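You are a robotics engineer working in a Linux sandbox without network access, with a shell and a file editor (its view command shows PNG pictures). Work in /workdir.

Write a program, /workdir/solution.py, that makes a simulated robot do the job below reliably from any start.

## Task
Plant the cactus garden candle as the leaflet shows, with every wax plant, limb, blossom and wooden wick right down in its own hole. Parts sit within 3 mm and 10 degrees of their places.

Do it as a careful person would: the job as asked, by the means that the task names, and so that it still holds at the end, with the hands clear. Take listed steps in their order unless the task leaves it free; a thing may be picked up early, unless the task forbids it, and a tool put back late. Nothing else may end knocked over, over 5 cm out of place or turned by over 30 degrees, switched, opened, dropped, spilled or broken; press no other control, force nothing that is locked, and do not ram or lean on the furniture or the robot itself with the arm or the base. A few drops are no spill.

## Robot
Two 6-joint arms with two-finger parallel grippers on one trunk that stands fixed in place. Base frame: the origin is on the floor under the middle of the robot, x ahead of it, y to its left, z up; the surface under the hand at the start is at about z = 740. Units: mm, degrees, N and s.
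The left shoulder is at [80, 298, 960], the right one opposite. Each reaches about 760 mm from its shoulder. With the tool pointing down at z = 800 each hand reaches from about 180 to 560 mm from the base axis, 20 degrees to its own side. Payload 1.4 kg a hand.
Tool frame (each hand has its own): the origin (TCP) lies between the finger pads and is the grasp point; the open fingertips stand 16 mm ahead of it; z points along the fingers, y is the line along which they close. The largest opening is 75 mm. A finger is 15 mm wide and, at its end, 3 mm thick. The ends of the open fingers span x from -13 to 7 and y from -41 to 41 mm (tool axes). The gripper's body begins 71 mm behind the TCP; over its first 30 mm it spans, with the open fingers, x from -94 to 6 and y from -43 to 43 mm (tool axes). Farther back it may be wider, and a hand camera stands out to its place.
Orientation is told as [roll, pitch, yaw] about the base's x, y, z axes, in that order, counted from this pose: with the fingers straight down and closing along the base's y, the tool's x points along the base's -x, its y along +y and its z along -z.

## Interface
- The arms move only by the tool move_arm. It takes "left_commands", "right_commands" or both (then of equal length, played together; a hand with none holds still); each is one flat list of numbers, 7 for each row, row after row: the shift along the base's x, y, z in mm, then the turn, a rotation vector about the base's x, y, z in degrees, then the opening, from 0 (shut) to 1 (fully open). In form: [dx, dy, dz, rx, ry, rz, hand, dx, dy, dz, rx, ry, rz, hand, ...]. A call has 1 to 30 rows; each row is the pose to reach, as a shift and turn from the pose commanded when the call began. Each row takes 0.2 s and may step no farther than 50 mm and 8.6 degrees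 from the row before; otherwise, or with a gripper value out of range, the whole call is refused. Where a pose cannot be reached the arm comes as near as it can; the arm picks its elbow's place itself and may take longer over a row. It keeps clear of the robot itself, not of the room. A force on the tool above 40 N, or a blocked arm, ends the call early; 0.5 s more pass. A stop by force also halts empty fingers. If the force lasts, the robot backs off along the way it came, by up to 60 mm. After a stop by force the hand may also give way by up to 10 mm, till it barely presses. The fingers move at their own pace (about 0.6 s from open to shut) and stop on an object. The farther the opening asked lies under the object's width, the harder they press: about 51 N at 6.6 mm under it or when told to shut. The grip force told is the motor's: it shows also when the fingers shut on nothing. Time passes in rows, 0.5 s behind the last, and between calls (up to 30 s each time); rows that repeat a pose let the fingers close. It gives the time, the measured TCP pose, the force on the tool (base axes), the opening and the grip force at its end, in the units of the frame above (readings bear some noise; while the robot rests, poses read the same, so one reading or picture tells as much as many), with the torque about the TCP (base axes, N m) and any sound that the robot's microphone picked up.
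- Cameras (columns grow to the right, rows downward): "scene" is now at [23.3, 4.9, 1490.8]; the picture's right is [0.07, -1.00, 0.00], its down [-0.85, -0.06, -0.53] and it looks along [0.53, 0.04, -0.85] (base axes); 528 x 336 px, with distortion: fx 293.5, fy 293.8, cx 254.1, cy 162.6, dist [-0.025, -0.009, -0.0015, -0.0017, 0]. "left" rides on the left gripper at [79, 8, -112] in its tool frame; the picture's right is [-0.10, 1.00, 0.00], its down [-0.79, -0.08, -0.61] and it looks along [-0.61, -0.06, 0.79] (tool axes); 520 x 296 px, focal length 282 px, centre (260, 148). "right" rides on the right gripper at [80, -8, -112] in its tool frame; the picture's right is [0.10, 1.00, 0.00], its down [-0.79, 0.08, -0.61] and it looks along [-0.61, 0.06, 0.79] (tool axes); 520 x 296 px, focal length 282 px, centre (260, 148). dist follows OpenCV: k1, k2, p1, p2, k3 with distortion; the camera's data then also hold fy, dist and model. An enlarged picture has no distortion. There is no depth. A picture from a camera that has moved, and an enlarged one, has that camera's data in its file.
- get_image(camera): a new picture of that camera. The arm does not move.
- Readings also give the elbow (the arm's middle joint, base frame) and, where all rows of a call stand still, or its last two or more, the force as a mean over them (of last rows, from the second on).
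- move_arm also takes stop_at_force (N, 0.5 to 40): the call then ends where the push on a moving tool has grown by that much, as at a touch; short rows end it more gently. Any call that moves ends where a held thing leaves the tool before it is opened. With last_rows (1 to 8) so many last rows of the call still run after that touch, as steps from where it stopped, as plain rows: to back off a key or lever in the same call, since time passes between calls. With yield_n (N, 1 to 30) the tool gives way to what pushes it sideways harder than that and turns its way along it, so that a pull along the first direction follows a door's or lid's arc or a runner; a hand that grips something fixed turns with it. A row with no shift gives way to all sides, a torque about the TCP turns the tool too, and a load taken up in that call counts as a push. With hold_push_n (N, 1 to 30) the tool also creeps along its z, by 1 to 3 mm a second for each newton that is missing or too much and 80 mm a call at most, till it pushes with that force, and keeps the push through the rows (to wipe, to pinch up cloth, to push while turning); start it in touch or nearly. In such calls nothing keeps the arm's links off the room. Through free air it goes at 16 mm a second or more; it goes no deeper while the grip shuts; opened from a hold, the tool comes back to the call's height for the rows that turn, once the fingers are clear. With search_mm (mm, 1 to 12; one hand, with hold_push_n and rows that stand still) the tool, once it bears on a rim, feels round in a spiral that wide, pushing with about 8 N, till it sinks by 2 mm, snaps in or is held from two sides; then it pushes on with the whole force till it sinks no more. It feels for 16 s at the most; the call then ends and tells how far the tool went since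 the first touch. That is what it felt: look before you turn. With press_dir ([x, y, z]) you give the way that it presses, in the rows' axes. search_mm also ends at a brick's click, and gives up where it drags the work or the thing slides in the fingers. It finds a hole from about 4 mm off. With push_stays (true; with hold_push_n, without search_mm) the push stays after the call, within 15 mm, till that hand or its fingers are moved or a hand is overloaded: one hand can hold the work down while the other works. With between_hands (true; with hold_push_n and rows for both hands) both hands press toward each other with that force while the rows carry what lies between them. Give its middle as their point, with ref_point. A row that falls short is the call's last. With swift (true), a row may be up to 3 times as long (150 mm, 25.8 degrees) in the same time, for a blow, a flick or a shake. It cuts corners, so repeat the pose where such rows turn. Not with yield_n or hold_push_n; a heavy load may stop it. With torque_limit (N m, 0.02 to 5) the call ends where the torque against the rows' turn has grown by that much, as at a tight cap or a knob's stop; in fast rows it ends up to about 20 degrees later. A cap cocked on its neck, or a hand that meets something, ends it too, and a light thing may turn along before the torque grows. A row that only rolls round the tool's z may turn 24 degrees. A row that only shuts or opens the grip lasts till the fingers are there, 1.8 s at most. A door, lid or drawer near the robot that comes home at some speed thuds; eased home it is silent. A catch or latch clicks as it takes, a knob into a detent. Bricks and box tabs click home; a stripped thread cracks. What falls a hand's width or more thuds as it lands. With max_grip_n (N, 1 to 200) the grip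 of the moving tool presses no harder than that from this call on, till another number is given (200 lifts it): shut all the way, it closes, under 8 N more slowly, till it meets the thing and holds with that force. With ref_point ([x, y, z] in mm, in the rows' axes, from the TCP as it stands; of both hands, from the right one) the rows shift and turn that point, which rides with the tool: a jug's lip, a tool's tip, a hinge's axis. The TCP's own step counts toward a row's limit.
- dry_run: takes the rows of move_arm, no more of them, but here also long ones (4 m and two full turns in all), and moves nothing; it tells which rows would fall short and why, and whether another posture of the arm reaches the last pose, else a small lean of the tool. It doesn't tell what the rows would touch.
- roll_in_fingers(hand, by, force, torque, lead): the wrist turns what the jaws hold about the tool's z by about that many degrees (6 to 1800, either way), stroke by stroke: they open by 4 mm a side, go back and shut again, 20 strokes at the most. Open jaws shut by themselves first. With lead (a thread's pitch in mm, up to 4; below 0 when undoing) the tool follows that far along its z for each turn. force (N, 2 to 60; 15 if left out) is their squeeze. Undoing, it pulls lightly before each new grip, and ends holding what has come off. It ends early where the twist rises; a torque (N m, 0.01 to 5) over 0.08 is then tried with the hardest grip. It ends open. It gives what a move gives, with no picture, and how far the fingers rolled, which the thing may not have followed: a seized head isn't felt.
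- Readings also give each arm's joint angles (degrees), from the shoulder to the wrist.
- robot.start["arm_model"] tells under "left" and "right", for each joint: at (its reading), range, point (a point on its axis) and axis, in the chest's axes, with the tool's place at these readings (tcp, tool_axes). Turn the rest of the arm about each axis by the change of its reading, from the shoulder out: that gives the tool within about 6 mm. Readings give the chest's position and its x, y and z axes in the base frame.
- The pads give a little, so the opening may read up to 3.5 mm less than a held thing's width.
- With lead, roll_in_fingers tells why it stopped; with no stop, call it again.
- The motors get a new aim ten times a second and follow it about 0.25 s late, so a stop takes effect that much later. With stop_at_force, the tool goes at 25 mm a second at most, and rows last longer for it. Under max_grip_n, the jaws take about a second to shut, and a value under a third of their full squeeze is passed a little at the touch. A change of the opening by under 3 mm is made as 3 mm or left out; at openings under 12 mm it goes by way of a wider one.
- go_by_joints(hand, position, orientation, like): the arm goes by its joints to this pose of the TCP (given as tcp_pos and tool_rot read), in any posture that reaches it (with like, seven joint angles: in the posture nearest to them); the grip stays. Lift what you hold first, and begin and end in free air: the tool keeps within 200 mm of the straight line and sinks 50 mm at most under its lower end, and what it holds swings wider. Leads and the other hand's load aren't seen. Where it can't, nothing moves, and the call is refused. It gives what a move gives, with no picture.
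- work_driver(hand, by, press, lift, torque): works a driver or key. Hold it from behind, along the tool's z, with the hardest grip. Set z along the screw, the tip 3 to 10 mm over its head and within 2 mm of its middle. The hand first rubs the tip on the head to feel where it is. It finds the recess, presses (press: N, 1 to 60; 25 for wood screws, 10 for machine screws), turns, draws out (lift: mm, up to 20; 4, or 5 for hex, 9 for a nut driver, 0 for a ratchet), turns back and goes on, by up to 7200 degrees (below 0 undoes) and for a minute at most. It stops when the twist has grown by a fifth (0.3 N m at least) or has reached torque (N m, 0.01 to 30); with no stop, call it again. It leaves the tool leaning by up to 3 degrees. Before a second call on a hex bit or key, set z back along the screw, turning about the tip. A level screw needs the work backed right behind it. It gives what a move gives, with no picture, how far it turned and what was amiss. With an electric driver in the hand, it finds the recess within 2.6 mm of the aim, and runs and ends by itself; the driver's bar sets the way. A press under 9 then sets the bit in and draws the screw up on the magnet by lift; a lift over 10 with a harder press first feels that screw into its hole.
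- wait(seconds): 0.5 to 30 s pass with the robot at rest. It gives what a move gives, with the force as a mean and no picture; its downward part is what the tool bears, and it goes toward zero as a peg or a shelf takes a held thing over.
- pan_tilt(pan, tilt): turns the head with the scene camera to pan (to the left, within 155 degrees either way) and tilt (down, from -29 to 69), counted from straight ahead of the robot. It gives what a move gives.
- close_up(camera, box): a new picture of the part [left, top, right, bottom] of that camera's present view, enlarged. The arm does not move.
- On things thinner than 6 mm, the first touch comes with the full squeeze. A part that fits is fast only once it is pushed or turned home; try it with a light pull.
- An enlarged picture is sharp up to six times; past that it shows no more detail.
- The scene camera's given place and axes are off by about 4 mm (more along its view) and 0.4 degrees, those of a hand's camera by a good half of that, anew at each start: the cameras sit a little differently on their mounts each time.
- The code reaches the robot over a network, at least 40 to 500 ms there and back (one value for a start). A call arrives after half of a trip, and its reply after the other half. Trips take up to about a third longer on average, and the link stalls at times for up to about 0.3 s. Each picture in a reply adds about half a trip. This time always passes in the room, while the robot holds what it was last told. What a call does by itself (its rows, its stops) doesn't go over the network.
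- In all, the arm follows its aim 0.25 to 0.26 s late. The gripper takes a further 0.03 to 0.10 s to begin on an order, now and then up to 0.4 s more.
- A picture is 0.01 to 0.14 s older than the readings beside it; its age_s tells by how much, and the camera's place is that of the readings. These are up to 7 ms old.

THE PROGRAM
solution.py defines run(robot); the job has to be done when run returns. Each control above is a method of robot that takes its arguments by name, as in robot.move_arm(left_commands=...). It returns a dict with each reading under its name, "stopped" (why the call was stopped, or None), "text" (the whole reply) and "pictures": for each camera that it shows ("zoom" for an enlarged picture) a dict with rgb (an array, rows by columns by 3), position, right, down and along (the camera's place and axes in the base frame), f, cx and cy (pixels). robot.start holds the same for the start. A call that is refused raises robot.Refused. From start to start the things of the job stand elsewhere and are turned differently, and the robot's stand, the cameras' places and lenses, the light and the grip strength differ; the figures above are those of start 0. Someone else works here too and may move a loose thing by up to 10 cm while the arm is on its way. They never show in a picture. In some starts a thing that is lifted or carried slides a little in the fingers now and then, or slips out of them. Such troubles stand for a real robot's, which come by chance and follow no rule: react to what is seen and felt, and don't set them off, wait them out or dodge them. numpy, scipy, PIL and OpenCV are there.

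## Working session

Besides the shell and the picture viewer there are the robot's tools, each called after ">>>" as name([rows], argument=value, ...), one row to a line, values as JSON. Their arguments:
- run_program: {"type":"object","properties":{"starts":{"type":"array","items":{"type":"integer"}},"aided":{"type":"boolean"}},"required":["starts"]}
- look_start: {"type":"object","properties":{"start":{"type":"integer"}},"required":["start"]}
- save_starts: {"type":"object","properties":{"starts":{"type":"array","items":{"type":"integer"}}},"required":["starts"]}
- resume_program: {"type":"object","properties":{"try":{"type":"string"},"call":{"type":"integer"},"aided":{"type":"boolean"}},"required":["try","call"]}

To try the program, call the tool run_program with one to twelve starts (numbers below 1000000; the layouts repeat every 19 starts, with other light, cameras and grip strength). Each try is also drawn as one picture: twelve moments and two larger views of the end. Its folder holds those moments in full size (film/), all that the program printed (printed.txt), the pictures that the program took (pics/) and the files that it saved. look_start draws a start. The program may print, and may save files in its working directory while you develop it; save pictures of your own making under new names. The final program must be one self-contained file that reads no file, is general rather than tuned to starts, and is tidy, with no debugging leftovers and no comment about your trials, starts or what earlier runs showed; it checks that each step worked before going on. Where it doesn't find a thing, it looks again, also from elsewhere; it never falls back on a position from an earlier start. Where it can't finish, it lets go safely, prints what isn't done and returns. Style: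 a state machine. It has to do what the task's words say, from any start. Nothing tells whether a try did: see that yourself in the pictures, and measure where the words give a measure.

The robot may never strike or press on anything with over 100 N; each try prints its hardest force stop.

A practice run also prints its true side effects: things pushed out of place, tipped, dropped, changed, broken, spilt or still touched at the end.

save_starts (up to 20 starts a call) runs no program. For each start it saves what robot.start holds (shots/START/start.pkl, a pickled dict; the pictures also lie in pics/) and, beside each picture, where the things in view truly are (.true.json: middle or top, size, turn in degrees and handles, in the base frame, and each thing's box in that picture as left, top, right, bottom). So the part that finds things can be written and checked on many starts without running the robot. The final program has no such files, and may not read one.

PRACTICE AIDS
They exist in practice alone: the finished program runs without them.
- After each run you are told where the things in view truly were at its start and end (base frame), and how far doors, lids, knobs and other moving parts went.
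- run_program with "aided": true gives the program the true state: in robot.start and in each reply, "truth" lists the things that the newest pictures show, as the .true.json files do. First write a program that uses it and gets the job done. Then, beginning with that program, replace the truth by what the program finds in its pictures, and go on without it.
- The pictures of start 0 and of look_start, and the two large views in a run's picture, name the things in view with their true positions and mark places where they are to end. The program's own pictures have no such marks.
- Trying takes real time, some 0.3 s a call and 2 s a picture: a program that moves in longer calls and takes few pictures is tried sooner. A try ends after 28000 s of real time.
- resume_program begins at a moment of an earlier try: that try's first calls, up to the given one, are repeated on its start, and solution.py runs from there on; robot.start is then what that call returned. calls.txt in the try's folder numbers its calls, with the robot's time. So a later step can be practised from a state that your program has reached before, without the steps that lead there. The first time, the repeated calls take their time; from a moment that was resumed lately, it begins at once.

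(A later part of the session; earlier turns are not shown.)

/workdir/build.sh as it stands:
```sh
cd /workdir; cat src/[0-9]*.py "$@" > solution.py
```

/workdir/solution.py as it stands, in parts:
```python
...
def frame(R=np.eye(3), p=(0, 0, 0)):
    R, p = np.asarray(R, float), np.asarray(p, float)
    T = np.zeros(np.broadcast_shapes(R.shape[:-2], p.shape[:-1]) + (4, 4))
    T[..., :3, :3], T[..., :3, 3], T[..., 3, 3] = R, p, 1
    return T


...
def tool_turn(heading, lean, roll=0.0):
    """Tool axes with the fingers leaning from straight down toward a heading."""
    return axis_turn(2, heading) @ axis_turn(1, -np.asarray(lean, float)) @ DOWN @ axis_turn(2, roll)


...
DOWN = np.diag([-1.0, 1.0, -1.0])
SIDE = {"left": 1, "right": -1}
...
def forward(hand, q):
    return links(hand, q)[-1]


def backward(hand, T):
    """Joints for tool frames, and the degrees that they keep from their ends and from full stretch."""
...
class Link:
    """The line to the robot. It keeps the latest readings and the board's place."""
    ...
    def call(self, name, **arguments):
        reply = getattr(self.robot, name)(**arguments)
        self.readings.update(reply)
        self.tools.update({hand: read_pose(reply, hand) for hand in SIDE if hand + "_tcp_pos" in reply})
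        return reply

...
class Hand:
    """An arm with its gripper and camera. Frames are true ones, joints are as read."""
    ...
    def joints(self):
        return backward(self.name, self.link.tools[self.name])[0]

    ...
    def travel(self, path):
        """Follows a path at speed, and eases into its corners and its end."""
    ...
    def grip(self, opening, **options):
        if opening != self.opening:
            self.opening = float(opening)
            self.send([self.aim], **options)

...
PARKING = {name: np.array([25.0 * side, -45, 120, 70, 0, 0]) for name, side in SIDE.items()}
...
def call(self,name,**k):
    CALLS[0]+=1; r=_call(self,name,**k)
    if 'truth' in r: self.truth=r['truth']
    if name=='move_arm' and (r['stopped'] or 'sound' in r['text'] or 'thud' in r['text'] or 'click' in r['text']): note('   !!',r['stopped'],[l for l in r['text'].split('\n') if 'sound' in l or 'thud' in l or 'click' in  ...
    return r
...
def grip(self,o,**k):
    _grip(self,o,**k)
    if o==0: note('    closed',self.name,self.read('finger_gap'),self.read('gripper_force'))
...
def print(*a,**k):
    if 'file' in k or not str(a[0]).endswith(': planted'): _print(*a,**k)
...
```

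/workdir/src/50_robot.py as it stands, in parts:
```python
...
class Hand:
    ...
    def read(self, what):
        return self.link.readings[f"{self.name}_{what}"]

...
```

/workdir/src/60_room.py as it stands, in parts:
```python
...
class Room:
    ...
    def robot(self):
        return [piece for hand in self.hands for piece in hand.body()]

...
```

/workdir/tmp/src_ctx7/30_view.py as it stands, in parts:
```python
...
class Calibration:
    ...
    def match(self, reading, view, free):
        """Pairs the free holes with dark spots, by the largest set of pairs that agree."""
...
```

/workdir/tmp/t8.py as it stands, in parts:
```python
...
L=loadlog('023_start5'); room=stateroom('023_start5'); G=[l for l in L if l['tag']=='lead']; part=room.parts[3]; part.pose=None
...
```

```bash
cd /workdir && cat src/35_fit.py
```

```text
# ------------------------------------------------- finding a part's outline
def disc(radius):
    offsets = np.arange(-int(radius), int(radius) + 1)
    return (np.hypot(offsets, offsets[:, None]) <= radius + 0.3).astype(np.uint8)


def morph(mask, operation, radius):
    return cv2.morphologyEx(mask.astype(np.uint8), operation, disc(radius)) > 0


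def filled(mask, area):
    """A mask without its holes of up to so many pixels."""
    _, labels, stats, _ = cv2.connectedComponentsWithStats((~mask).astype(np.uint8), connectivity=4)
    return mask | (stats[:, cv2.CC_STAT_AREA] <= area)[labels]


def detail(view, scale):
    """The strength of fine edges."""
    grey = np.log(view.rgb.mean(2).astype(np.float32) + 12)
    sigma = max(0.15 * scale, 0.7)
    fine = np.abs(cv2.GaussianBlur(grey, (0, 0), sigma) - cv2.GaussianBlur(grey, (0, 0), 2.2 * sigma))
    return cv2.GaussianBlur(fine, (0, 0), 1.5 * sigma)


def segment(view, colour, scale, leeway):
    """The pixels of a colour, and those that are of no part's colour. White stands out by its creases alone."""
    if colour == "white":
        fine = detail(view, scale)
        pale = (np.abs(view.chroma - BOARD_CHROMA) < 0.2) & (view.rgb.max(2) > 0.3 * np.percentile(view.rgb, 80))
        creases = pale & (fine > 2.4 * np.percentile(fine, 30) + 0.003)
        leaves = filled(morph(creases, cv2.MORPH_CLOSE, 0.5 * scale), 25 * scale ** 2)
        inside = morph(morph(leaves, cv2.MORPH_OPEN, 2 * scale + 2.5), cv2.MORPH_ERODE, max(0.55 * scale, 2))
    else:
        off = off_colour(view.chroma, colour)
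        inside = filled((off < view.plain) & (off < 0.5) & (off <= view.nearest + leeway), 20 * scale ** 2)
    if colour == "brown":
        inside = morph(morph(inside, cv2.MORPH_OPEN, 1), cv2.MORPH_DILATE, 1 + scale / 6)
    return inside, ~inside & (view.plain < view.nearest + leeway) & (view.rgb.max(2) > 28)


def silhouette(view, body, grow=0.0):
    """The pixels that a body covers if it is grown by some millimetres."""
    mask = np.zeros(view.size[::-1], np.uint8)
    for solid, pose in body:
        X = apply(pose, solid.corners)
        depth = (X - view.eye) @ view.pose[:3, 2]
        if depth.max() > 20:
            ahead, behind = depth > 15, depth <= 15
            share = (depth[ahead, None] - 15) / (depth[ahead, None] - depth[behind])
            cuts = X[ahead, None] + share[..., None] * (X[behind] - X[ahead, None])
            uv = view.project(np.vstack([X[ahead], cuts.reshape(-1, 3)])) - 0.5
            hull = cv2.convexHull((16 * uv.clip(-20000, 20000)).astype(np.int32))
            cv2.fillConvexPoly(mask, hull, 1, shift=4)
            if grow:
                cv2.polylines(mask, [hull], True, 1, int(min(2 * grow * view.f / max(depth.mean(), 100), 200)) + 1, shift=4)
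    return mask > 0


def sample(image, uv):
    return cv2.remap(image, uv[None].astype(np.float32) - 0.5, None, cv2.INTER_LINEAR, borderMode=cv2.BORDER_REPLICATE)[0]


def distance_to(mask):
    return np.minimum(cv2.distanceTransform((~mask).astype(np.uint8), cv2.DIST_L2, 5), 1000)


def slopes_of(image, blur):
    image = cv2.GaussianBlur(image.astype(np.float32), (0, 0), blur)
    return (cv2.Sobel(image, -1, 1, 0) + 1j * cv2.Sobel(image, -1, 0, 1)) / 8


def slide(view, solid, poses, point, covered, dark):
    """Slides the bare outline of a small solid, in each of some poses, over the edges in a picture.

    It gives the pixel of a point of the solid where the outline lies best, or None if that is in doubt.
    """
    scale = view.scale(poses[0][:3, 3])
    blur, pad = max(0.2 * scale, 0.8), int(6 * scale)
    field = scale * slopes_of(np.log(view.rgb + 12.0), blur)
    field, power, grain = (-field.mean(2), 1, 0.06) if dark else ((field ** 2).mean(2), 2, 0.01)
    field = np.pad(field / (np.abs(field) + grain) * ~silhouette(view, view.robot, 1), pad)
    shifts, scores = np.mgrid[-pad:pad + 1, -pad:pad + 1].reshape(2, -1).T[:, ::-1], []
    pixels = np.concatenate([view.project(apply(pose, point)) + shifts for pose in poses])
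    for pose in poses:
        normals = slopes_of(silhouette(view, [(solid, pose)]), blur)
        rim = np.abs(normals) > 0.8 * np.abs(normals).max()
        windows = [field[row:row + 2 * pad + 1, col:col + 2 * pad + 1] * np.exp(-1j * power * np.angle(normals[row, col]))
                   for row, col in np.argwhere(rim & ~covered(pose))]
        score = sum(windows, np.zeros((2 * pad + 1,) * 2)).real.ravel() / max(len(windows), 0.6 * rim.sum(), 1)
        scores.append(score - 0.003 * (shifts ** 2).sum(1) / scale ** 2 - 0.003 * apart(pose, poses[0])[1])
    scores = np.concatenate(scores)
    best = pixels[scores.argmax()]
    rival = scores[np.linalg.norm(pixels - best, axis=1) > 2.5 * scale].max()
    return best if scores.max() > max(rival + 0.08, 0.65 if dark else 0.27) else None


def find_hole(view, size, seat, body):
    """The shift in the picture, in mm, from where a hole beside a body was expected to where it is, or None."""
    X = seat[:3, 3]
    sine = unit(view.eye - X)[2]
    a, b = np.array(size) / 2 + np.interp(sine, (0.35, 0.6), (CHAMFER, 0.2))
    mouth = turned((-0.3, a), (-0.1, a)) if a == b else block((-b, b), (-a, a), (-0.3, -0.1))
    pixel = slide(view, mouth, [seat], np.zeros(3), lambda _: silhouette(view, body), dark=True) if sine > 0.15 else None
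    return None if pixel is None else (pixel - view.project(X)) / view.scale(X)


def find_peg(view, kind, pose):
    """The pixel of the middle of a part's peg, which may have swung about the part's middle, or None."""
    (peg, *rest), middle = SOLIDS[kind], apply(pose, MIDDLES[kind])
    way = unit(view.eye - middle)
    if not rest or abs(way @ pose[:3, 2]) > 0.45 or hidden(apply(pose, [PEG_MIDDLE]), view.eye)[0]:
        return None
    turns = [rotation(np.radians(angle) * way) for angle in ((0, -12, 12, -24, 24) if SIZES[kind] < 70 else (0,))]
    robot = silhouette(view, view.robot, 0.5)
    return slide(view, peg, [frame(R, middle - R @ middle) @ pose for R in turns], PEG_MIDDLE,
                 lambda swung: robot | silhouette(view, [(solid, swung) for solid in rest], 0.5), dark=False)


class Sight:
    """What a picture tells of a part: pixels that are `inside` it, pixels that are `outside`, and neither.

    Among `cluttered` pixels other things may have the part's colour. `peg` is the pixel of its peg's middle.
    """

    def __init__(self, view, inside, outside, cluttered=False):
        self.view, self.inside, self.outside, self.peg = view, inside, outside, None
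        depth = np.where(outside, distance_to(~outside) - 0.5, 0.5 - distance_to(outside))
        smooth = cv2.GaussianBlur(depth, (0, 0), 2)
        self.fields = np.dstack([cv2.GaussianBlur(depth, (0, 0), 0.7), cv2.Sobel(smooth, -1, 1, 0),
                                 cv2.Sobel(smooth, -1, 0, 1), distance_to(inside)])
        self.rim = np.argwhere(inside & ~morph(inside, cv2.MORPH_ERODE, 1) & ~np.asarray(cluttered))[:, ::-1] + 0.5


class Outline:
    """The outline of some solids in a sight, moved by some millimetres in the picture.

    Its comparisons give places on it, the ways in the picture that mend them, their
    misses in millimetres, the misses that are to be expected, and the lengths that they stand for.
    """

    def __init__(self, sight, solids, pose, shift):
        self.sight, self.pose, self.shift, view = sight, pose, shift, sight.view
        ends, strays, self.firsts = [], [], []
        for solid in solids:
            X = apply(pose, solid.corners)
            order = cv2.convexHull(view.project(X).astype(np.float32), returnPoints=False)[:, 0]
            pairs = np.stack([order, np.roll(order, -1)], 1)
            self.firsts.append(sum(map(len, ends)))
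            ends.append(X[pairs])
            strays.append(solid.stray[pairs].mean(1))
        self.ends, self.scale = np.vstack(ends), view.scale(pose[:3, 3])
        self.strays = np.concatenate(strays) + 0.7 / self.scale
        uv = view.project(self.ends) + shift * self.scale
        self.starts, self.steps = uv[:, 0], uv[:, 1] - uv[:, 0] + 1e-9
        self.normals = unit(self.steps[:, ::-1] * [1, -1])

    def beyond(self, pixels):
        """How far pixels lie beyond each edge, and beyond each solid."""
        edges = (pixels @ self.normals.T - (self.normals * self.starts).sum(1)) / self.scale
        return edges, np.maximum.reduceat(edges, self.firsts, axis=1)

    def places(self, edge, share):
        return self.ends[edge, 0] + share[:, None] * (self.ends[edge, 1] - self.ends[edge, 0])

    def against_edges(self):
        """Compares the visible outline with the edge of the outside pixels."""
        view, lengths = self.sight.view, np.linalg.norm(self.steps, axis=1) / self.scale
        at = np.arange(0.6, lengths.sum(), 1.2)
        edge = np.searchsorted(lengths.cumsum(), at)
        share = 1 - (lengths.cumsum()[edge] - at) / lengths[edge]
        X, pixels = self.places(edge, share), self.starts[edge] + share[:, None] * self.steps[edge]
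        depth, *slope, _ = sample(self.sight.fields, pixels).T
        outward = unit(np.stack(slope, 1) + 1e-9)
        bordered = sample(self.sight.fields, pixels - depth[:, None] * outward)[:, 3] < 1.5 + 0.25 * self.scale
        seen = (self.beyond(pixels)[1].min(1) > -0.1) & ((pixels > 1) & (pixels < view.size - 1)).all(1)
        seen[seen] = ~hidden(X[seen], view.eye)
        miss, allowed = depth / self.scale, 0.4 + 1.6 * self.strays[edge]
        self.tally = np.array([seen, seen & bordered & (np.abs(miss) < allowed), seen & (miss > allowed + 0.5)]).sum(1)
        used = seen & ((miss > 0) | (bordered & ((outward * self.normals[edge]).sum(1) > 0.5)))
        return X[used], -outward[used], miss[used], self.strays[edge[used]], 1.2

    def against_rim(self, reach):
        """Compares the outline with those inside pixels near it that it leaves bare."""
        rim, around = self.sight.rim, reach * self.scale
        rim = rim[((rim > self.starts.min(0) - around) & (rim < self.starts.max(0) + around)).all(1)]
        stride = max(int(self.scale), 1, len(rim) // 400)
        rim = rim[::stride]
        edges, solids = self.beyond(rim)
        left = (solids.min(1) > 0) & (solids.min(1) < reach)
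        owner = np.searchsorted(self.firsts, np.arange(len(self.ends)), side="right") - 1
        edge = np.where(owner == solids[left].argmin(1)[:, None], edges[left], -np.inf).argmax(1)
        share = ((rim[left] - self.starts[edge]) * self.steps[edge]).sum(1) / (self.steps[edge] ** 2).sum(1)
        return (self.places(edge, share.clip(0, 1)), self.normals[edge], solids[left].min(1), self.strays[edge],
                stride / self.scale)

    def against_peg(self):
        """Compares the middle of the peg with where it was found."""
        X = apply(self.pose, PEG_MIDDLE)
        miss = (self.sight.peg - self.sight.view.project(X)) / self.scale - self.shift
        self.tally += [15, 15 * (np.linalg.norm(miss) < 1.5), 0]
        return np.array([X, X]), np.eye(2), miss, np.full(2, 0.6), 16.0


class Fit:
    """The pose of some solids that suits the sights best, within `reach` millimetres of a guess.

    The guess holds within `spread`: millimetres along, and degrees about, the axes of the frame `about`.
    `agree` and `clash` are the shares of the outline that lie on a seen edge and on plain background.
    """

    def __init__(self, solids, sights, guess, about, spread, reach):
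        slack = np.concatenate([spread] + [[sight.view.slack] * 2 for sight in sights])
        x, local = np.zeros(len(slack)), inverse(about) @ guess
        for blur in reach * np.array([1, 1, 0.7, 0.7, 0.5, 0.5, 0.3, 0.3, 0.2, 0.1, 0.1, 0.05, 0, 0, 0, 0]):
            pivot, tally, spill = about @ twist(x[:6]), np.zeros(3), 0
            H, g = np.diag(slack ** -2.0), -x / slack ** 2
            for k, sight in enumerate(sights):
                view, own = sight.view, slice(6 + 2 * k, 8 + 2 * k)
                outline = Outline(sight, solids, pivot @ local, x[own])
                edges, rim = outline.against_edges(), outline.against_rim(5 + 1.5 * blur)
                terms = [(edges, edges[2] > 0), (rim, False)] + ([] if sight.peg is None else [(outline.against_peg(), True)])
                tally, spill = tally + outline.tally, spill + rim[4] * (rim[2] > 1 + 2 * rim[3]).sum()
                for (X, way, miss, stray, length), firm in terms:
                    slant = (way * (view.project(X) - view.centre)).sum(1) / view.f
                    push = np.column_stack([way, -slant]) @ view.pose[:3, :3].T
                    J = np.zeros((len(X), len(x)))
                    J[:, :3], J[:, own] = push @ about[:3, :3], way
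                    J[:, 3:6] = np.radians(np.cross(X - pivot[:3, 3], push)) @ about[:3, :3]
                    trust = 1 / (1 + (miss / (3 * stray + 0.5 * blur)) ** 2)
                    weight = length / 4 / (stray + 0.1 * blur) ** 2 * np.where(firm, trust, 0.65 * trust ** 2)
                    H, g = H + J.T @ (J * weight[:, None]), g + J.T @ (miss * weight)
            x = x + np.linalg.solve(H + np.diag(0.02 * H.diagonal() + 0.03), g)
        self.pose, self.shifts = about @ twist(x[:6]) @ local, x[6:].reshape(-1, 2)
        self.slacks = np.sqrt(np.linalg.inv(H).diagonal()[6:]).reshape(-1, 2).max(1)
        self.agree, self.clash, self.spill = np.append(tally[1:], spill / 1.2) / (tally[0] + 10)
        self.merit = self.agree - 2.5 * self.clash - 0.5 * min(self.spill, 0.4)


def rib_axis(sights, centre, radius):
    """The line through the centre of a ball on which its ribs meet, or None."""
    normals, weights = [], []
    for sight in sights:
        view, scale = sight.view, sight.view.scale(centre)
        grey = np.log(cv2.GaussianBlur(view.rgb[..., 1].astype(np.float32), (0, 0), max(0.2 * scale, 0.8)) + 12)
        doubled = (cv2.Sobel(grey, -1, 1, 0) + 1j * cv2.Sobel(grey, -1, 0, 1)) ** 2
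        rows, cols = (index[::int(scale ** 2) + 1] for index in np.nonzero(morph(sight.inside, cv2.MORPH_ERODE, 1.5 * scale)))
        across = np.sqrt(ndimage.gaussian_filter(doubled, 0.6 * scale)[rows, cols]) * scale + 1e-9
        pixels = np.c_[cols, rows] + 0.5
        rays = view.rays(pixels)
        planes = np.cross(rays, view.rays(pixels + unit(np.c_[-across.imag, across.real])))
        near = view.eye + rays * (rays @ (centre - view.eye))[:, None] - centre
        depth = radius ** 2 - (near ** 2).sum(1)
        hit = depth > 0.2 * radius ** 2
        outward = (near[hit] - rays[hit] * np.sqrt(depth[hit, None])) / radius
        normals.append(unit(planes[hit] - outward * (planes[hit] * outward).sum(1, keepdims=True)))
        weights.append(np.minimum(np.abs(across[hit]), 0.6) ** 2)
    normals, weights, axis = np.vstack(normals), np.concatenate(weights), np.zeros(3)
    for width in (1, 0.7, 0.5, 0.4, 0.3, 0.25, 0.2, 0.2):
        trust = weights / (1 + (normals @ axis / width) ** 2) ** 2
        axis = np.linalg.eigh(normals.T @ (normals * trust[:, None]))[1][:, 0]
    return axis if len(normals) > 10 * radius and trust.sum() > 0.4 * weights.sum() else None


def smooth_sole(kind, sights, pose):
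    """Above 0 if the sights are smooth where the part would show its underside, below 0 if they are rough there."""
    votes = []
    for sight in sights:
        view = sight.view
        sole = silhouette(view, [(turned((0, SOLES[kind]), (0.1, SOLES[kind])), pose)])
        whole = silhouette(view, [(solid, pose) for solid in SOLIDS[kind]]) & sight.inside
        bare = sole & whole & ~silhouette(view, [(SOLIDS[kind][0], pose)], 1.5)
        facing = unit(pose[:3, 3] - view.eye) @ pose[:3, 2]
        if facing > 0.2 and bare.sum() > 50 and (whole & ~sole).sum() > 50:
            fine = detail(view, 2.5 * view.scale(pose[:3, 3]))
            ratio = np.percentile(fine[bare], 80) / (np.percentile(fine[whole & ~sole], 80) + 1e-6)
            votes.append(facing * np.clip(1.6 - 3 * ratio, -1, 1))
    return np.mean(votes or 0)


def upended(pose, centre, axis):
    """The pose turned about a point by the least that lays the part's axis along `axis`."""
    R = Rotation.align_vectors([axis], [pose[:3, 2]])[0].as_matrix()
    return frame(R, centre - R @ centre) @ pose


def fit_part(kind, sights, guess, shift, turn, reach, about=None):
    """The fit of a part that is known within `shift` millimetres and `turn` degrees, about its middle or another frame."""
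    def fit(pose, turn, reach):
        spread = np.r_[np.zeros(3) + shift, np.zeros(3) + turn]
        return Fit(SOLIDS[kind], sights, pose, frame(p=apply(pose, MIDDLES[kind])) if about is None else about, spread, reach)

    best = fit(guess, turn, reach)
    if kind in BALLS and about is None:
        centre = apply(best.pose, BALLS[kind][0] * UP)
        axis = rib_axis(sights, centre, BALLS[kind][1])
        if axis is not None and np.min(turn) > 7:
            best = fit(upended(best.pose, centre, axis * np.sign(axis @ guess[:3, 2])), 1.0, 2)
        elif axis is not None:
            best.merit -= np.clip(np.linalg.norm(np.cross(axis, best.pose[:3, 2])) - 0.15, 0, 0.25)
    if kind in SOLES and about is None:
        best.merit += 0.4 * smooth_sole(kind, sights, best.pose)
    return best


def rest_height(kind, pose):
    """How far a part has to rise so that it rests on the ground, there or a little to one side."""
    X = apply(pose, PART_CLOUDS[kind].points) + 3 * CROSS[:, None] * [1, 1, 0]
    return min(np.percentile(ground_at(X) - X[..., 2], 99, axis=1), key=abs)


def guesses(kind, sight, blob, least, count):
    """Poses, unlike each other and above a least height, in which a part covers much of a blob and little else."""
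    view, (rows, cols) = sight.view, np.nonzero(blob)
    spot = view.ground([cols.mean(), rows.mean()], BOARD + 15)
    shrink = min(0.6 / view.scale(spot), 1.0)
    slopes = (view.project(spot + np.eye(3)) - view.project(spot)) * shrink
    corners = [solid.corners - MIDDLES[kind] for solid in SOLIDS[kind]]
    half = int(np.linalg.norm(np.vstack(corners), axis=1).max() * np.linalg.norm(slopes, 2)) + 2
    corner = np.array([cols.min(), rows.min()]) * shrink - 1.4 * half
    size = (np.array([np.ptp(cols), np.ptp(rows)]) * shrink + 2.8 * half + 2).astype(int)
    worth = cv2.GaussianBlur((blob & sight.inside) - np.float32(1.3) * sight.outside, (0, 0), 0.4 / shrink)
    worth = cv2.warpAffine(worth.astype(np.float32), np.c_[shrink * np.eye(2), 0.5 * shrink - 0.5 - corner], tuple(size))
    found = []
    for R in ATTITUDES[SYMMETRY[kind]]:
        shape = np.zeros((2 * half + 1, 2 * half + 1), np.uint8)
        for X in corners:
            cv2.fillConvexPoly(shape, cv2.convexHull((16 * (0.96 * X @ R.T @ slopes + half)).astype(np.int32)), 1, shift=4)
        _, score, _, at = cv2.minMaxLoc(cv2.matchTemplate(worth, shape.astype(np.float32), cv2.TM_CCORR))
        found.append((score * (1.04 if R[2, 2] > 0.99 else 1), (np.add(at, half + 0.5) + corner) / shrink, R))
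    poses = []
    for _, uv, R in sorted(found, key=lambda entry: -entry[0]):
        if all(unlike(kind, R, pose[:3, :3]) > 40 for pose in poses):
            heights = max(least, TABLE) + np.arange(0, 100, 2.0)
            tries = frame(R, view.ground(uv, heights[:, None]) - R @ MIDDLES[kind])
            poses.append(next((pose for pose in tries if rest_height(kind, pose) < 2), tries[-1]))
        if len(poses) == count:
            break
    return poses


def search_part(kind, sights, starts):
    """The best fit of a part that lies near the starting poses, or sits in a stand there."""
    def lying(pose, turn, bonus=0.0):
        fit = fit_part(kind, sights, pose, 10, turn, 8)
        rise = rest_height(kind, fit.pose)
        if rise > 4 or bonus and rise > -6:
            fit = fit_part(kind, sights, shifted(fit.pose, rise * UP), np.array([8, 8, 0.1]), turn, 3 + abs(rise) / 2)
        fit.merit += bonus - 0.02 * min(abs(rest_height(kind, fit.pose)), 8)
        return fit

    fits, round_part = [lying(pose, 20) for pose in starts], SYMMETRY[kind] > 2
    best = max(fits, key=lambda fit: fit.merit).pose
    for axis in range(1 if round_part else 3):
        fits.append(lying(best @ frame(p=MIDDLES[kind]) @ frame(axis_turn(axis, 180)) @ frame(p=-MIDDLES[kind]), 20))
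    fits.append(lying(max(fits, key=lambda fit: fit.merit).pose, 8, 0.02))
    if round_part:
        fits.append(lying(upended(best, apply(best, MIDDLES[kind]), UP), 0.3, 0.08))
    middles = apply(np.array(starts + [best]), MIDDLES[kind])
    for seat in SEATS[kind][cdist(SEATS[kind][:, :2, 3], middles[:, :2]).min(1) < 30]:
        fits.append(fit_part(kind, sights, seat, 0.3, 1.0, 3))
        fits[-1].merit += 0.08
    return max(fits, key=lambda fit: fit.merit)


# ---------------------------------------------------------------- the leaflet
LEAFLET = [block((-210, 210), (0, 299), (-6, 1))]
INK = [(-196, 181, -87, 167), (-186, 217, -77, 202), (-59, 54, 50, 40), (75, 37, 196, 37), (75, 91, 196, 91),
       (75, 37, 75, 91), (196, 37, 196, 91), (-195, 285, 30, 285), (72, 129, 196, 129), (-60, 250, -60, 264),
       (75, 250, 75, 264), (0, 205, 0, 228), (0, 75, 0, 100)]
PAPER = [(-55, 22, 195, 22), (-190, 232, -80, 228), (60, 285, 200, 285), (75, 106, 196, 106), (-190, 150, -80, 150),
         (67, 20, 67, 110), (-55, 120, 55, 120)]


def find_leaflet(view):
    """The frame of the leaflet, which leans behind the trough, from the larger marks of its print."""
    def poses(rows):
        R = axis_turn(2, rows[..., 2]) @ axis_turn(1, 30) @ np.array([[0, 0, -1], [-1, 0, 0], [0, 1, 0]])
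        return frame(R, rows * [1, 1, 0] + [0, 0, TABLE])

    ink, paper = (np.vstack([np.linspace((a, b, 0), (c, d, 0), 7) for a, b, c, d in lines]) for lines in (INK, PAPER))
    grey = view.rgb.min(2).astype(np.float32)
    dark = 1 - grey / (cv2.morphologyEx(grey, cv2.MORPH_CLOSE, np.ones((25, 25))) + 1)
    best, chance = np.array([160.0, 0, 0]), np.random.default_rng(0)
    for spread, blur in ((180, 3.5), (40, 2.5), (12, 1.5), (4, 1)):
        rows = best + chance.uniform(-1, 1, (3000, 3)) * spread * [0.5, 1, 0.12]
        image = cv2.GaussianBlur(dark, (0, 0), blur)
        shades = [cv2.remap(image, view.project(apply(poses(rows), X)).astype(np.float32) - 0.5, None, cv2.INTER_LINEAR)
                  for X in (ink, paper)]
        scores = np.sqrt(shades[0].clip(0)).mean(1) - np.sqrt(shades[1].clip(0)).mean(1)
        best = rows[scores.argmax()]
    return poses(best) if scores.max() > 0.25 else None
```

```bash
cd /workdir && cp -r src tmp/src_ctx8 && cp solution.py tmp/sol_031.py && cat > tmp/e1.py <<'EOF'
def run(robot):
    link=Link(robot); L,R=[Hand(link,n) for n in SIDE]; L.other,R.other=R,L
    for h in (L,R): h.travel([PARKING[h.name]])
    h=R
    def mv(rows,**k):
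        r=link.call('move_arm',right_commands=[float(v) for row in rows for v in row],**k)
        t=[l for l in r['text'].split('\n') if not l.startswith(('left','right','chest','head','t:'))]
        print('  ->',r['stopped'],t,r['right_tcp_pos'],r['right_tool_rot'],r['right_joint angles'],r['right_wrist_force']); return r
    q=backward('right',frame(tool_turn(0,50),[600,-300,900]))[0]; h.travel([q]); print('at',forward('right',h.aim)[:3,3],link.readings['right_tcp_pos'])
    print('out of reach in x'); mv([[25*k,0,0,0,0,0,1] for k in range(1,13)])
    print('still'); mv([[0,0,0,0,0,0,1]]*3)
    print('back 150'); mv([[-25*k,0,0,0,0,0,1] for k in range(1,7)]+[[-150,0,0,0,0,0,1]]*3)
    T=frame(tool_turn(0,50),[600,-300,900]); e=Rotation.from_matrix(T[:3,:3]@DOWN).as_euler('xyz',degrees=True)
    r=link.call('go_by_joints',hand='right',position=[600.,-300.,900.],orientation=[float(v) for v in e]); print(r['text'][:300],r['right_tcp_pos'],r['right_tool_rot'],e,r['t'])
    mv([[0,0,0,0,0,0,1]]*3)
    r=link.call('go_by_joints',hand='right',position=r['right_tcp_pos'],orientation=r['right_tool_rot'],like=r['right_joint angles']); print(r['text'][:100],r['right_tcp_pos'],r['right_tool_rot'],r['t'])
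    h.aim=h.joints(); print('joints',h.aim)
    print('onto the table'); h.travel([backward('right',frame(tool_turn(0,50),[600,-560,800]))[0]]); h.grip(0)
    for k in range(9): mv([[0,0,-2*j,0,0,0,0] for j in range(1,7)])
    print('up 108'); mv([[0,0,12*j,0,0,0,0] for j in range(1,10)]+[[0,0,108,0,0,0,0]]*3)
    print(link.call('dry_run',right_commands=[300.,0,0,0,0,0,0])['text'])
EOF
sh build.sh src/dev3.py tmp/e1.py
```

```text
(no output)
```

>>> run_program(starts=[2])

```text
start 2: the program ran to its end; ended at 43 s after 22 calls; force stops 0; side effects: none; picture: runs/032_start2/film.png
truly, at the start (base frame, mm): large barrel cactus middle [553.0, 280.0, 777.0], turned -90.0 degrees; tall cactus trunk middle [553.0, 355.0, 802.0], turned 0.0 degrees; small barrel cactus middle [566.0, 470.0, 767.0], turned -132.0 degrees; large cactus pad middle [553.0, -120.0, 785.0], turned 0.0 degrees; cactus arm middle [604.0, -150.0, 769.0], turned 155.0 degrees; cactus arm middle [419.0, -113.0, 769.0], turned 134.0 degrees; small cactus pad middle [458.0, 275.0, 774.0], turned -90.0 degrees; small cactus pad middle [458.0, 350.0, 774.0], turned -90.0 degrees; pink blossom middle [413.0, 401.0, 760.0], turned -36.0 degrees; yellow blossom middle [415.0, -170.0, 760.0], turned 177.0 degrees; purple rosette middle [396.0, -53.0, 763.0], turned 121.0 degrees; green rosette middle [355.0, 379.0, 760.0], turned 18.0 degrees; red rosette middle [313.0, 475.0, 763.0], turned -75.0 degrees; blue rosette middle [301.0, 287.0, 762.0], turned 26.0 degrees; white rosette middle [289.0, -59.0, 753.0], turned 54.0 degrees; wooden wick middle [363.0, -195.0, 769.0], turned -90.0 degrees
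truly, at the end (base frame, mm): large barrel cactus middle [553.0, 280.0, 777.0], turned -90.0 degrees; tall cactus trunk middle [553.0, 355.0, 802.0], turned 0.0 degrees; small barrel cactus middle [566.0, 470.0, 767.0], turned -132.0 degrees; large cactus pad middle [553.0, -120.0, 785.0], turned 0.0 degrees; cactus arm middle [604.0, -150.0, 769.0], turned 155.0 degrees; cactus arm middle [419.0, -113.0, 769.0], turned 134.0 degrees; small cactus pad middle [458.0, 275.0, 774.0], turned -90.0 degrees; small cactus pad middle [458.0, 350.0, 774.0], turned -90.0 degrees; pink blossom middle [413.0, 401.0, 760.0], turned -36.0 degrees; yellow blossom middle [415.0, -170.0, 760.0], turned 177.0 degrees; orange blossom middle [508.0, -192.0, 760.0], turned 46.0 degrees; purple rosette middle [396.0, -53.0, 763.0], turned 121.0 degrees; green rosette middle [355.0, 379.0, 760.0], turned 18.0 degrees; red rosette middle [313.0, 475.0, 763.0], turned -75.0 degrees; blue rosette middle [301.0, 287.0, 762.0], turned 26.0 degrees; white rosette middle [289.0, -59.0, 753.0], turned 54.0 degrees
at [ 600. -300.  900.] [600.0, -301.7, 901.3]
out of reach in x
  -> None [] [738.2, -301.7, 908.4] [-0.2, -51.2, 0.2] [-0.2, 73.9, 0.0, 16.0, 38.9, 89.9, -0.2] [-0.2, -0.1, 0.3]
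still
  -> None [] [738.2, -301.6, 908.4] [-0.2, -51.2, 0.2] [-0.2, 73.9, 0.0, 16.0, 38.9, 89.9, -0.2] [0.0, -0.3, 1.1]
back 150
  -> None [] [586.3, -301.1, 896.2] [-0.2, -49.6, 0.2] [-0.1, 28.0, 0.0, 101.0, 1.4, 89.9, -0.2] [0.9, -0.5, -0.3]
t: 16.1
left_tcp_pos: [202.1, 366.7, 1047.6]
left_tool_rot: [0.1, -34.8, 25.0]
left_wrist_force: [0.8, 0.1, -0.1]
left_torque: [-0.01, 0.04, 0.02]
left_finger_gap: 75.0
left_gripper_force: 0.0
left_joint angles: [-25.0, -44.5, 0.0, 119.4, 70.3, 90.1, 0.0]
left_elbow: [-89.2, 230.0, 1148.1]
right_tcp [599.7, -300.8, 902.8] [-0.2, -50.4, 0.2] [  0. -50.   0.] 16.1
  -> None [] [599.8, -300.8, 903.0] [-0.2, -50.5, 0.2] [-0.1, 29.6, 0.0, 97.3, 2.6, 89.9, -0.2] [-1.2, -0.5, 0.7]
t: 18.3
left_tcp_pos: [202.1, 366.7, 1047.5]
left_tool_rot: [0.1, -34.8, 25.0]
left_wrist_force: [-0 [600.0, -300.8, 904.0] [-0.2, -50.5, 0.2] 18.3
joints [-0.07 29.61 97.18  2.71  0.01 -0.17]
onto the table
  -> None [] [600.0, -560.2, 790.8] [-0.4, -50.3, 0.3] [-30.5, 56.0, 0.0, 77.6, 0.3, 67.2, -20.8] [0.2, 0.1, 0.7]
  -> None [] [599.8, -560.0, 778.5] [-0.4, -50.3, 0.3] [-30.5, 57.5, 0.0, 77.8, -1.4, 67.2, -20.8] [-1.2, 0.0, 1.1]
  -> None [] [598.8, -559.8, 764.1] [-0.1, -50.0, 0.1] [-30.6, 59.2, 0.0, 77.9, -2.9, 67.2, -20.8] [2.2, -0.3, -0.5]
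  -> None [] [600.7, -559.8, 754.6] [-0.2, -50.1, 0.2] [-30.5, 60.8, 0.0, 77.2, -3.9, 67.2, -20.8] [-1.1, 1.1, 0.4]
  -> None [] [604.6, -561.3, 753.9] [-0.6, -51.1, 0.6] [-30.5, 61.5, 0.0, 76.8, -5.2, 66.9, -20.6] [-4.2, 1.4, 3.7]
  -> None [] [608.6, -563.5, 752.5] [-0.7, -52.4, 1.1] [-30.7, 62.3, 0.0, 76.3, -6.8, 66.1, -20.6] [-10.1, 4.4, 9.0]
  -> None [] [612.8, -567.2, 752.1] [-1.3, -54.0, 1.7] [-31.0, 63.3, 0.0, 75.7, -8.7, 65.3, -20.4] [-7.5, 2.1, 9.1]
  -> None [] [613.3, -577.3, 732.0] [-4.8, -54.2, 2.9] [-31.2, 66.5, 0.0, 74.9, -12.2, 67.3, -20.8] [-1.4, -1.2, 3.2]
  -> None [] [616.6, -581.9, 726.4] [-6.5, -54.8, 3.9] [-31.3, 68.1, 0.0, 73.7, -13.6, 67.9, -21.0] [-1.9, -2.3, 4.7]
up 108
  -> None [] [597.7, -561.8, 794.1] [-0.5, -49.5, 0.0] [-30.6, 55.6, 0.0, 77.0, 2.0, 67.6, -21.0] [0.6, 0.8, -0.3]
right hand would fall short: row 1 (row 1: the arm is stretched; short by 212.0 mm and 0.0 degrees; no clear posture reaches the last pose from here)
```

```bash
cd /workdir && cat > tmp/e1.py <<'EOF'
def run(robot):
    link=Link(robot); L,R=[Hand(link,n) for n in SIDE]; L.other,R.other=R,L
    for h in (L,R): h.travel([PARKING[h.name]])
    h=R
    def show(r):
        t=[l for l in r['text'].split('\n') if not l.startswith(('left_','right_','chest','head','t:'))]
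        print('  ->',r['stopped'],t,r['right_tcp_pos'],r['right_tool_rot'],r['right_wrist_force']); return r
    def mv(rows,**k): return show(link.call('move_arm',right_commands=[float(v) for row in rows for v in row],**k))
    def here():
        try: show(link.call('go_by_joints',hand='right',position=h.read('tcp_pos'),orientation=h.read('tool_rot'),like=h.read('joint angles')))
        except robot.Refused as e: print('refused',e)
        h.aim=h.joints()
    q=backward('right',frame(tool_turn(0,50),[600,-300,900]))[0]; h.travel([q])
    print('out of reach in x'); mv([[25*k,0,0,0,0,0,1] for k in range(1,13)]); here()
    print('onto the table'); h.travel([q,backward('right',frame(tool_turn(0,50),[520,-400,800]))[0]]); h.grip(0)
    mv([[0,0,-3*j,0,0,0,0] for j in range(1,23)]); here()
    print('up 60'); mv([[0,0,10*j,0,0,0,0] for j in range(1,7)]+[[0,0,60,0,0,0,0]]*3); here()
    print('toward the other hand'); L.travel([backward('left',frame(tool_turn(-40,50),[520,0,900]))[0]])
    h.travel([backward('right',frame(tool_turn(40,50),[520,-200,900]))[0]])
    mv([[0,8*j,0,0,0,0,0] for j in range(1,26)]); here()
    print('back 100'); mv([[0,-20*j,0,0,0,0,0] for j in range(1,6)]+[[0,-100,0,0,0,0,0]]*3)
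EOF
sh build.sh src/dev3.py tmp/e1.py
```

```text
(no output)
```

>>> run_program(starts=[2])

```text
start 2: the program ran to its end; ended at 42 s after 16 calls; force stops 0; side effects: none; picture: runs/033_start2/film.png
truly, at the start (base frame, mm): large barrel cactus middle [553.0, 280.0, 777.0], turned -90.0 degrees; tall cactus trunk middle [553.0, 355.0, 802.0], turned 0.0 degrees; small barrel cactus middle [566.0, 470.0, 767.0], turned -132.0 degrees; large cactus pad middle [553.0, -120.0, 785.0], turned 0.0 degrees; cactus arm middle [604.0, -150.0, 769.0], turned 155.0 degrees; cactus arm middle [419.0, -113.0, 769.0], turned 134.0 degrees; small cactus pad middle [458.0, 275.0, 774.0], turned -90.0 degrees; small cactus pad middle [458.0, 350.0, 774.0], turned -90.0 degrees; pink blossom middle [413.0, 401.0, 760.0], turned -36.0 degrees; yellow blossom middle [415.0, -170.0, 760.0], turned 177.0 degrees; purple rosette middle [396.0, -53.0, 763.0], turned 121.0 degrees; green rosette middle [355.0, 379.0, 760.0], turned 18.0 degrees; red rosette middle [313.0, 475.0, 763.0], turned -75.0 degrees; blue rosette middle [301.0, 287.0, 762.0], turned 26.0 degrees; white rosette middle [289.0, -59.0, 753.0], turned 54.0 degrees; wooden wick middle [363.0, -195.0, 769.0], turned -90.0 degrees
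truly, at the end (base frame, mm): large barrel cactus middle [553.0, 280.0, 777.0], turned -90.0 degrees; tall cactus trunk middle [553.0, 355.0, 802.0], turned 0.0 degrees; small barrel cactus middle [566.0, 470.0, 767.0], turned -132.0 degrees; large cactus pad middle [553.0, -120.0, 785.0], turned 0.0 degrees; cactus arm middle [604.0, -150.0, 769.0], turned 155.0 degrees; cactus arm middle [419.0, -113.0, 769.0], turned 134.0 degrees; small cactus pad middle [458.0, 275.0, 774.0], turned -90.0 degrees; small cactus pad middle [458.0, 350.0, 774.0], turned -90.0 degrees; pink blossom middle [413.0, 401.0, 760.0], turned -36.0 degrees; yellow blossom middle [415.0, -170.0, 760.0], turned 177.0 degrees; orange blossom middle [508.0, -192.0, 760.0], turned 46.0 degrees; purple rosette middle [396.0, -53.0, 763.0], turned 121.0 degrees; green rosette middle [355.0, 379.0, 760.0], turned 18.0 degrees; red rosette middle [313.0, 475.0, 763.0], turned -75.0 degrees; blue rosette middle [301.0, 287.0, 762.0], turned 26.0 degrees; white rosette middle [289.0, -59.0, 753.0], turned 54.0 degrees
out of reach in x
  -> None ['right hand out of reach, approached as far as the arm can: row 6 (row 6: the arm is stretched; short by 14.0 mm and 0.0 degrees)', "right joints allow a turn about the tool's z of: [120.0, -120.0]"] [736.0, -301.3, 902.0] [-0.2, -50.3, 0.3] [0.6, -0.1, 0.0]
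  -> None [] [736.7, -301.1, 907.1] [-0.2, -50.7, 0.3] [1.5, -0.7, 1.1]
onto the table
  -> None ["right joints allow a turn about the tool's z of: [130.0, -110.0]"] [528.7, -401.3, 752.0] [-0.1, -52.8, 0.5] [-8.7, 2.3, 14.1]
  -> None [] [530.1, -400.4, 753.6] [-0.4, -53.0, 0.7] [-0.5, -0.2, 0.9]
up 60
  -> None ["right joints allow a turn about the tool's z of: [130.0, -110.0]"] [526.3, -401.2, 808.5] [0.0, -52.3, 0.3] [1.1, -0.3, -1.1]
  -> None [] [526.1, -401.0, 808.1] [0.0, -52.2, 0.3] [-0.8, 0.4, 0.2]
toward the other hand
  -> None ["right joints allow a turn about the tool's z of: [120.0, -20.0]"] [534.6, -46.9, 893.2] [-2.0, -47.4, 34.1] [-2.2, -13.5, 0.0]
refused it found no way there; nothing moved
back 100
  -> None ["right joints allow a turn about the tool's z of: [130.0, -100.0]"] [519.3, -98.6, 898.5] [0.2, -49.8, 39.7] [1.8, 1.0, -0.1]
```

```bash
cd /workdir && cat > tmp/g1.py <<'EOF'
import re,glob,collections,sys
S=collections.defaultdict(list)
for f in sum([glob.glob(f'runs/{a}*/trace.txt') for a in sys.argv[1:]],[]):
    for l in open(f):
        if m:=re.match(r'pick @\d+ t\d+ cpu\d+ \w+ (.*) (?:left|right) cost .* w (\d+)',l): kind,w=m[1],m[2]
        if m:=re.match(r'hand_over .* w (\d+)',l): w=m[1]
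        if m:=re.match(r'\s+closed \w+ (\S+)',l): S[kind,int(w)].append(float(m[1]))
for k in sorted(S): print(k,' '.join('%.0f'%v if len(S[k])>24 else '%.1f'%v for v in sorted(S[k])))
EOF
python tmp/g1.py 031 030; cat tmp/p1.py; cat runs/031_start29/printed.txt | cut -c1-150
```

```text
('arm', 17) 15.6 15.7 15.8 15.8 15.8 15.9 15.9 15.9 16.0 16.0 16.0 16.0 16.0 16.0 16.0 16.1 16.1 16.1 16.2
('blossom', 22) 20 20 20 20 20 20 20 20 20 20 20 20 20 20 20 20 20 20 20 20 21 21 21 21 21 26 26 27 28 28
('large barrel', 50) 45.2 45.4 45.6 45.6 45.7 45.8 45.9 46.0 46.2 46.4 47.4 48.3
('large pad', 14) 12.9 13.0 13.1 13.2 13.2 13.3 13.5 13.7 13.8 13.8 13.9 13.9 13.9 13.9 13.9
('large pad', 48) 46.3 46.5 46.6 46.6 46.8 47.0
('leafy rosette', 31) 27.0 27.0 27.4 27.6 27.6 27.7 27.8 27.8 27.9 28.1
('pale rosette', 31) 0.0 27.4 27.4 27.5 27.5 27.6 27.6 27.8 27.8 27.8 27.9 27.9 27.9 27.9 28.5
('plump rosette', 31) 27.0 27.0 27.0 27.2 27.2 27.4 27.4 27.4 27.5 27.5 27.6 27.6 27.8 27.8 27.8 27.8 27.9 28.1 28.4
('rose', 31) 27.0 27.0 27.2 27.4 27.5 27.5 27.8 27.8 27.8
('small barrel', 37) 34.0 34.2 34.3 34.3 34.4 34.5 34.6 34.6 34.6 34.8 34.8 35.1
('small pad', 10) 8.4 8.6 8.8 8.8 8.8 8.8 8.9 8.9 9.0 9.0 9.0 9.2 9.2 9.2 9.2 9.2 9.2 9.3 9.4 9.4 9.4 9.4
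('small pad', 24) 20 20 20 20 20 21 22 22 22 22 22 22 22 22 22 22 22 22 22 22 22 22 22 22 22 22 22 22
('trunk', 17) 16.5 16.6
('trunk', 25) 24.6 24.6 24.7 24.8 24.8 24.8 24.8 24.9 24.9 25.0 25.3
('trunk', 53) 51.6 52.7 52.8
('wick', 12) 0.0 10.9 10.9 11.0 11.0 11.0 11.0 11.1 11.1 11.1 11.1 11.1 11.1 11.1 11.1 11.1 11.1 11.2 11.3 11.4 11.4
exec(open('tmp/lib.py').read())
def runof(k): return sorted(glob.glob(f'runs/02[234]_start{k}/state.pkl'))[-1].split('/')[1]
def lean(T): return np.degrees(np.arccos(-T[2,2]))
def simulate(k,only=None):
    room=stateroom(runof(k)); goals=leaflet_goals(); out=[]
    for goal in goals:
        t=time.process_time(); cands=[p for p in room.parts if str(p)==goal.name and all(g.part is not p for g in goals)]; kind=cands[0].kind; P=goal.poses(kind)[0][0]
        if only and not re.search(only,goal.name): part=cands[0]; part.pose=P; goal.part=part; continue
        ways=[(Planner(room,p,goal.poses(kind),0).from_rest(),p) for p in cands]
        way,part=min(ways,key=lambda e:e[0].cost); txt='%.1f '%way.cost; cost=way.cost
        for n in range(6):
            if way.hand is None: txt+='FAIL'; cost=99; break
            h=way.hand
            if h.part is None: txt+='%s%.0f/w%.0f'%(h.name[0].upper(),lean(part.pose@way.grasp),way.width)
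            if way.target is not None:
                h.part=None; part.pose=way.target; txt+='>%.0f'%lean(part.pose@way.grasp)
                if apart(part.pose,P)[0]<3:
                    if SYMMETRY[part.kind]==2 and apart(part.pose,P)[1]>90: txt+=' flipped'
                    break
                txt+=' seat(%d,%d) '%tuple(part.pose[:2,3]); way=Planner(room,part,goal.poses(kind),0).from_rest()
            else:
                h.part=None; o=h.other; o.part=part; o.hold=inverse(way.next_grasp); o.width=way.next_width; part.pose=h.frames(way.meeting)[-1]@inverse(way.grasp)
                txt+=' PASS w%.0f'%o.width; way=Planner(room,part,goal.poses(kind),0).from_hand(o,way.next_grasp)
        for h in room.hands: h.part=None
        part.pose=P; goal.part=part
        if cost>LIMIT: out.append(f"{goal.name.split(' ',1)[1] if 'ros' not in goal.name and 'bloss' not in goal.name else goal.name.split()[0]}: {txt} [{time.process_time()-t:.0f}s]")
    print(k,int(room.link.base[0,3]),'; '.join(out),flush=True)
LIMIT=8
if __name__=='__main__':
    for k in sys.argv[2:]: simulate(int(k),sys.argv[1])
    import resource; print('mem',resource.getrusage(0).ru_maxrss/1000)
brown wick insert it has not gone into its hole @ 527
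brown wick insert it has not gone into its hole @ 557
brown wick set_down the right arm did not get through: out of reach @ 769
brown wick pick it is not seen before the fingers @ 786
white pale rosette pick it is not seen before the fingers @ 1004
white pale rosette insert it has not gone into its hole @ 1056
white pale rosette insert it has not gone into its hole @ 1087
white pale rosette insert it has not gone into its hole @ 1118
white pale rosette insert it has not gone into its hole @ 1182
white pale rosette insert it has not gone into its hole @ 1207
white pale rosette insert it has not gone into its hole @ 1230
white pale rosette pick the fingers have not closed on it @ 1269
white pale rosette line_up it is not seen over its hole @ 1314
white pale rosette insert it has not gone into its hole @ 1347
white pale rosette hand_over the right arm did not get through: stopped in row 1 (left hand): the held thing left the t @ 1366
planted 9 missing ['brown wick', 'white pale rosette', 'green arm', 'green arm', 'lime small pad', 'lime small pad', 'yellow blossom', 'pink blossom',
```

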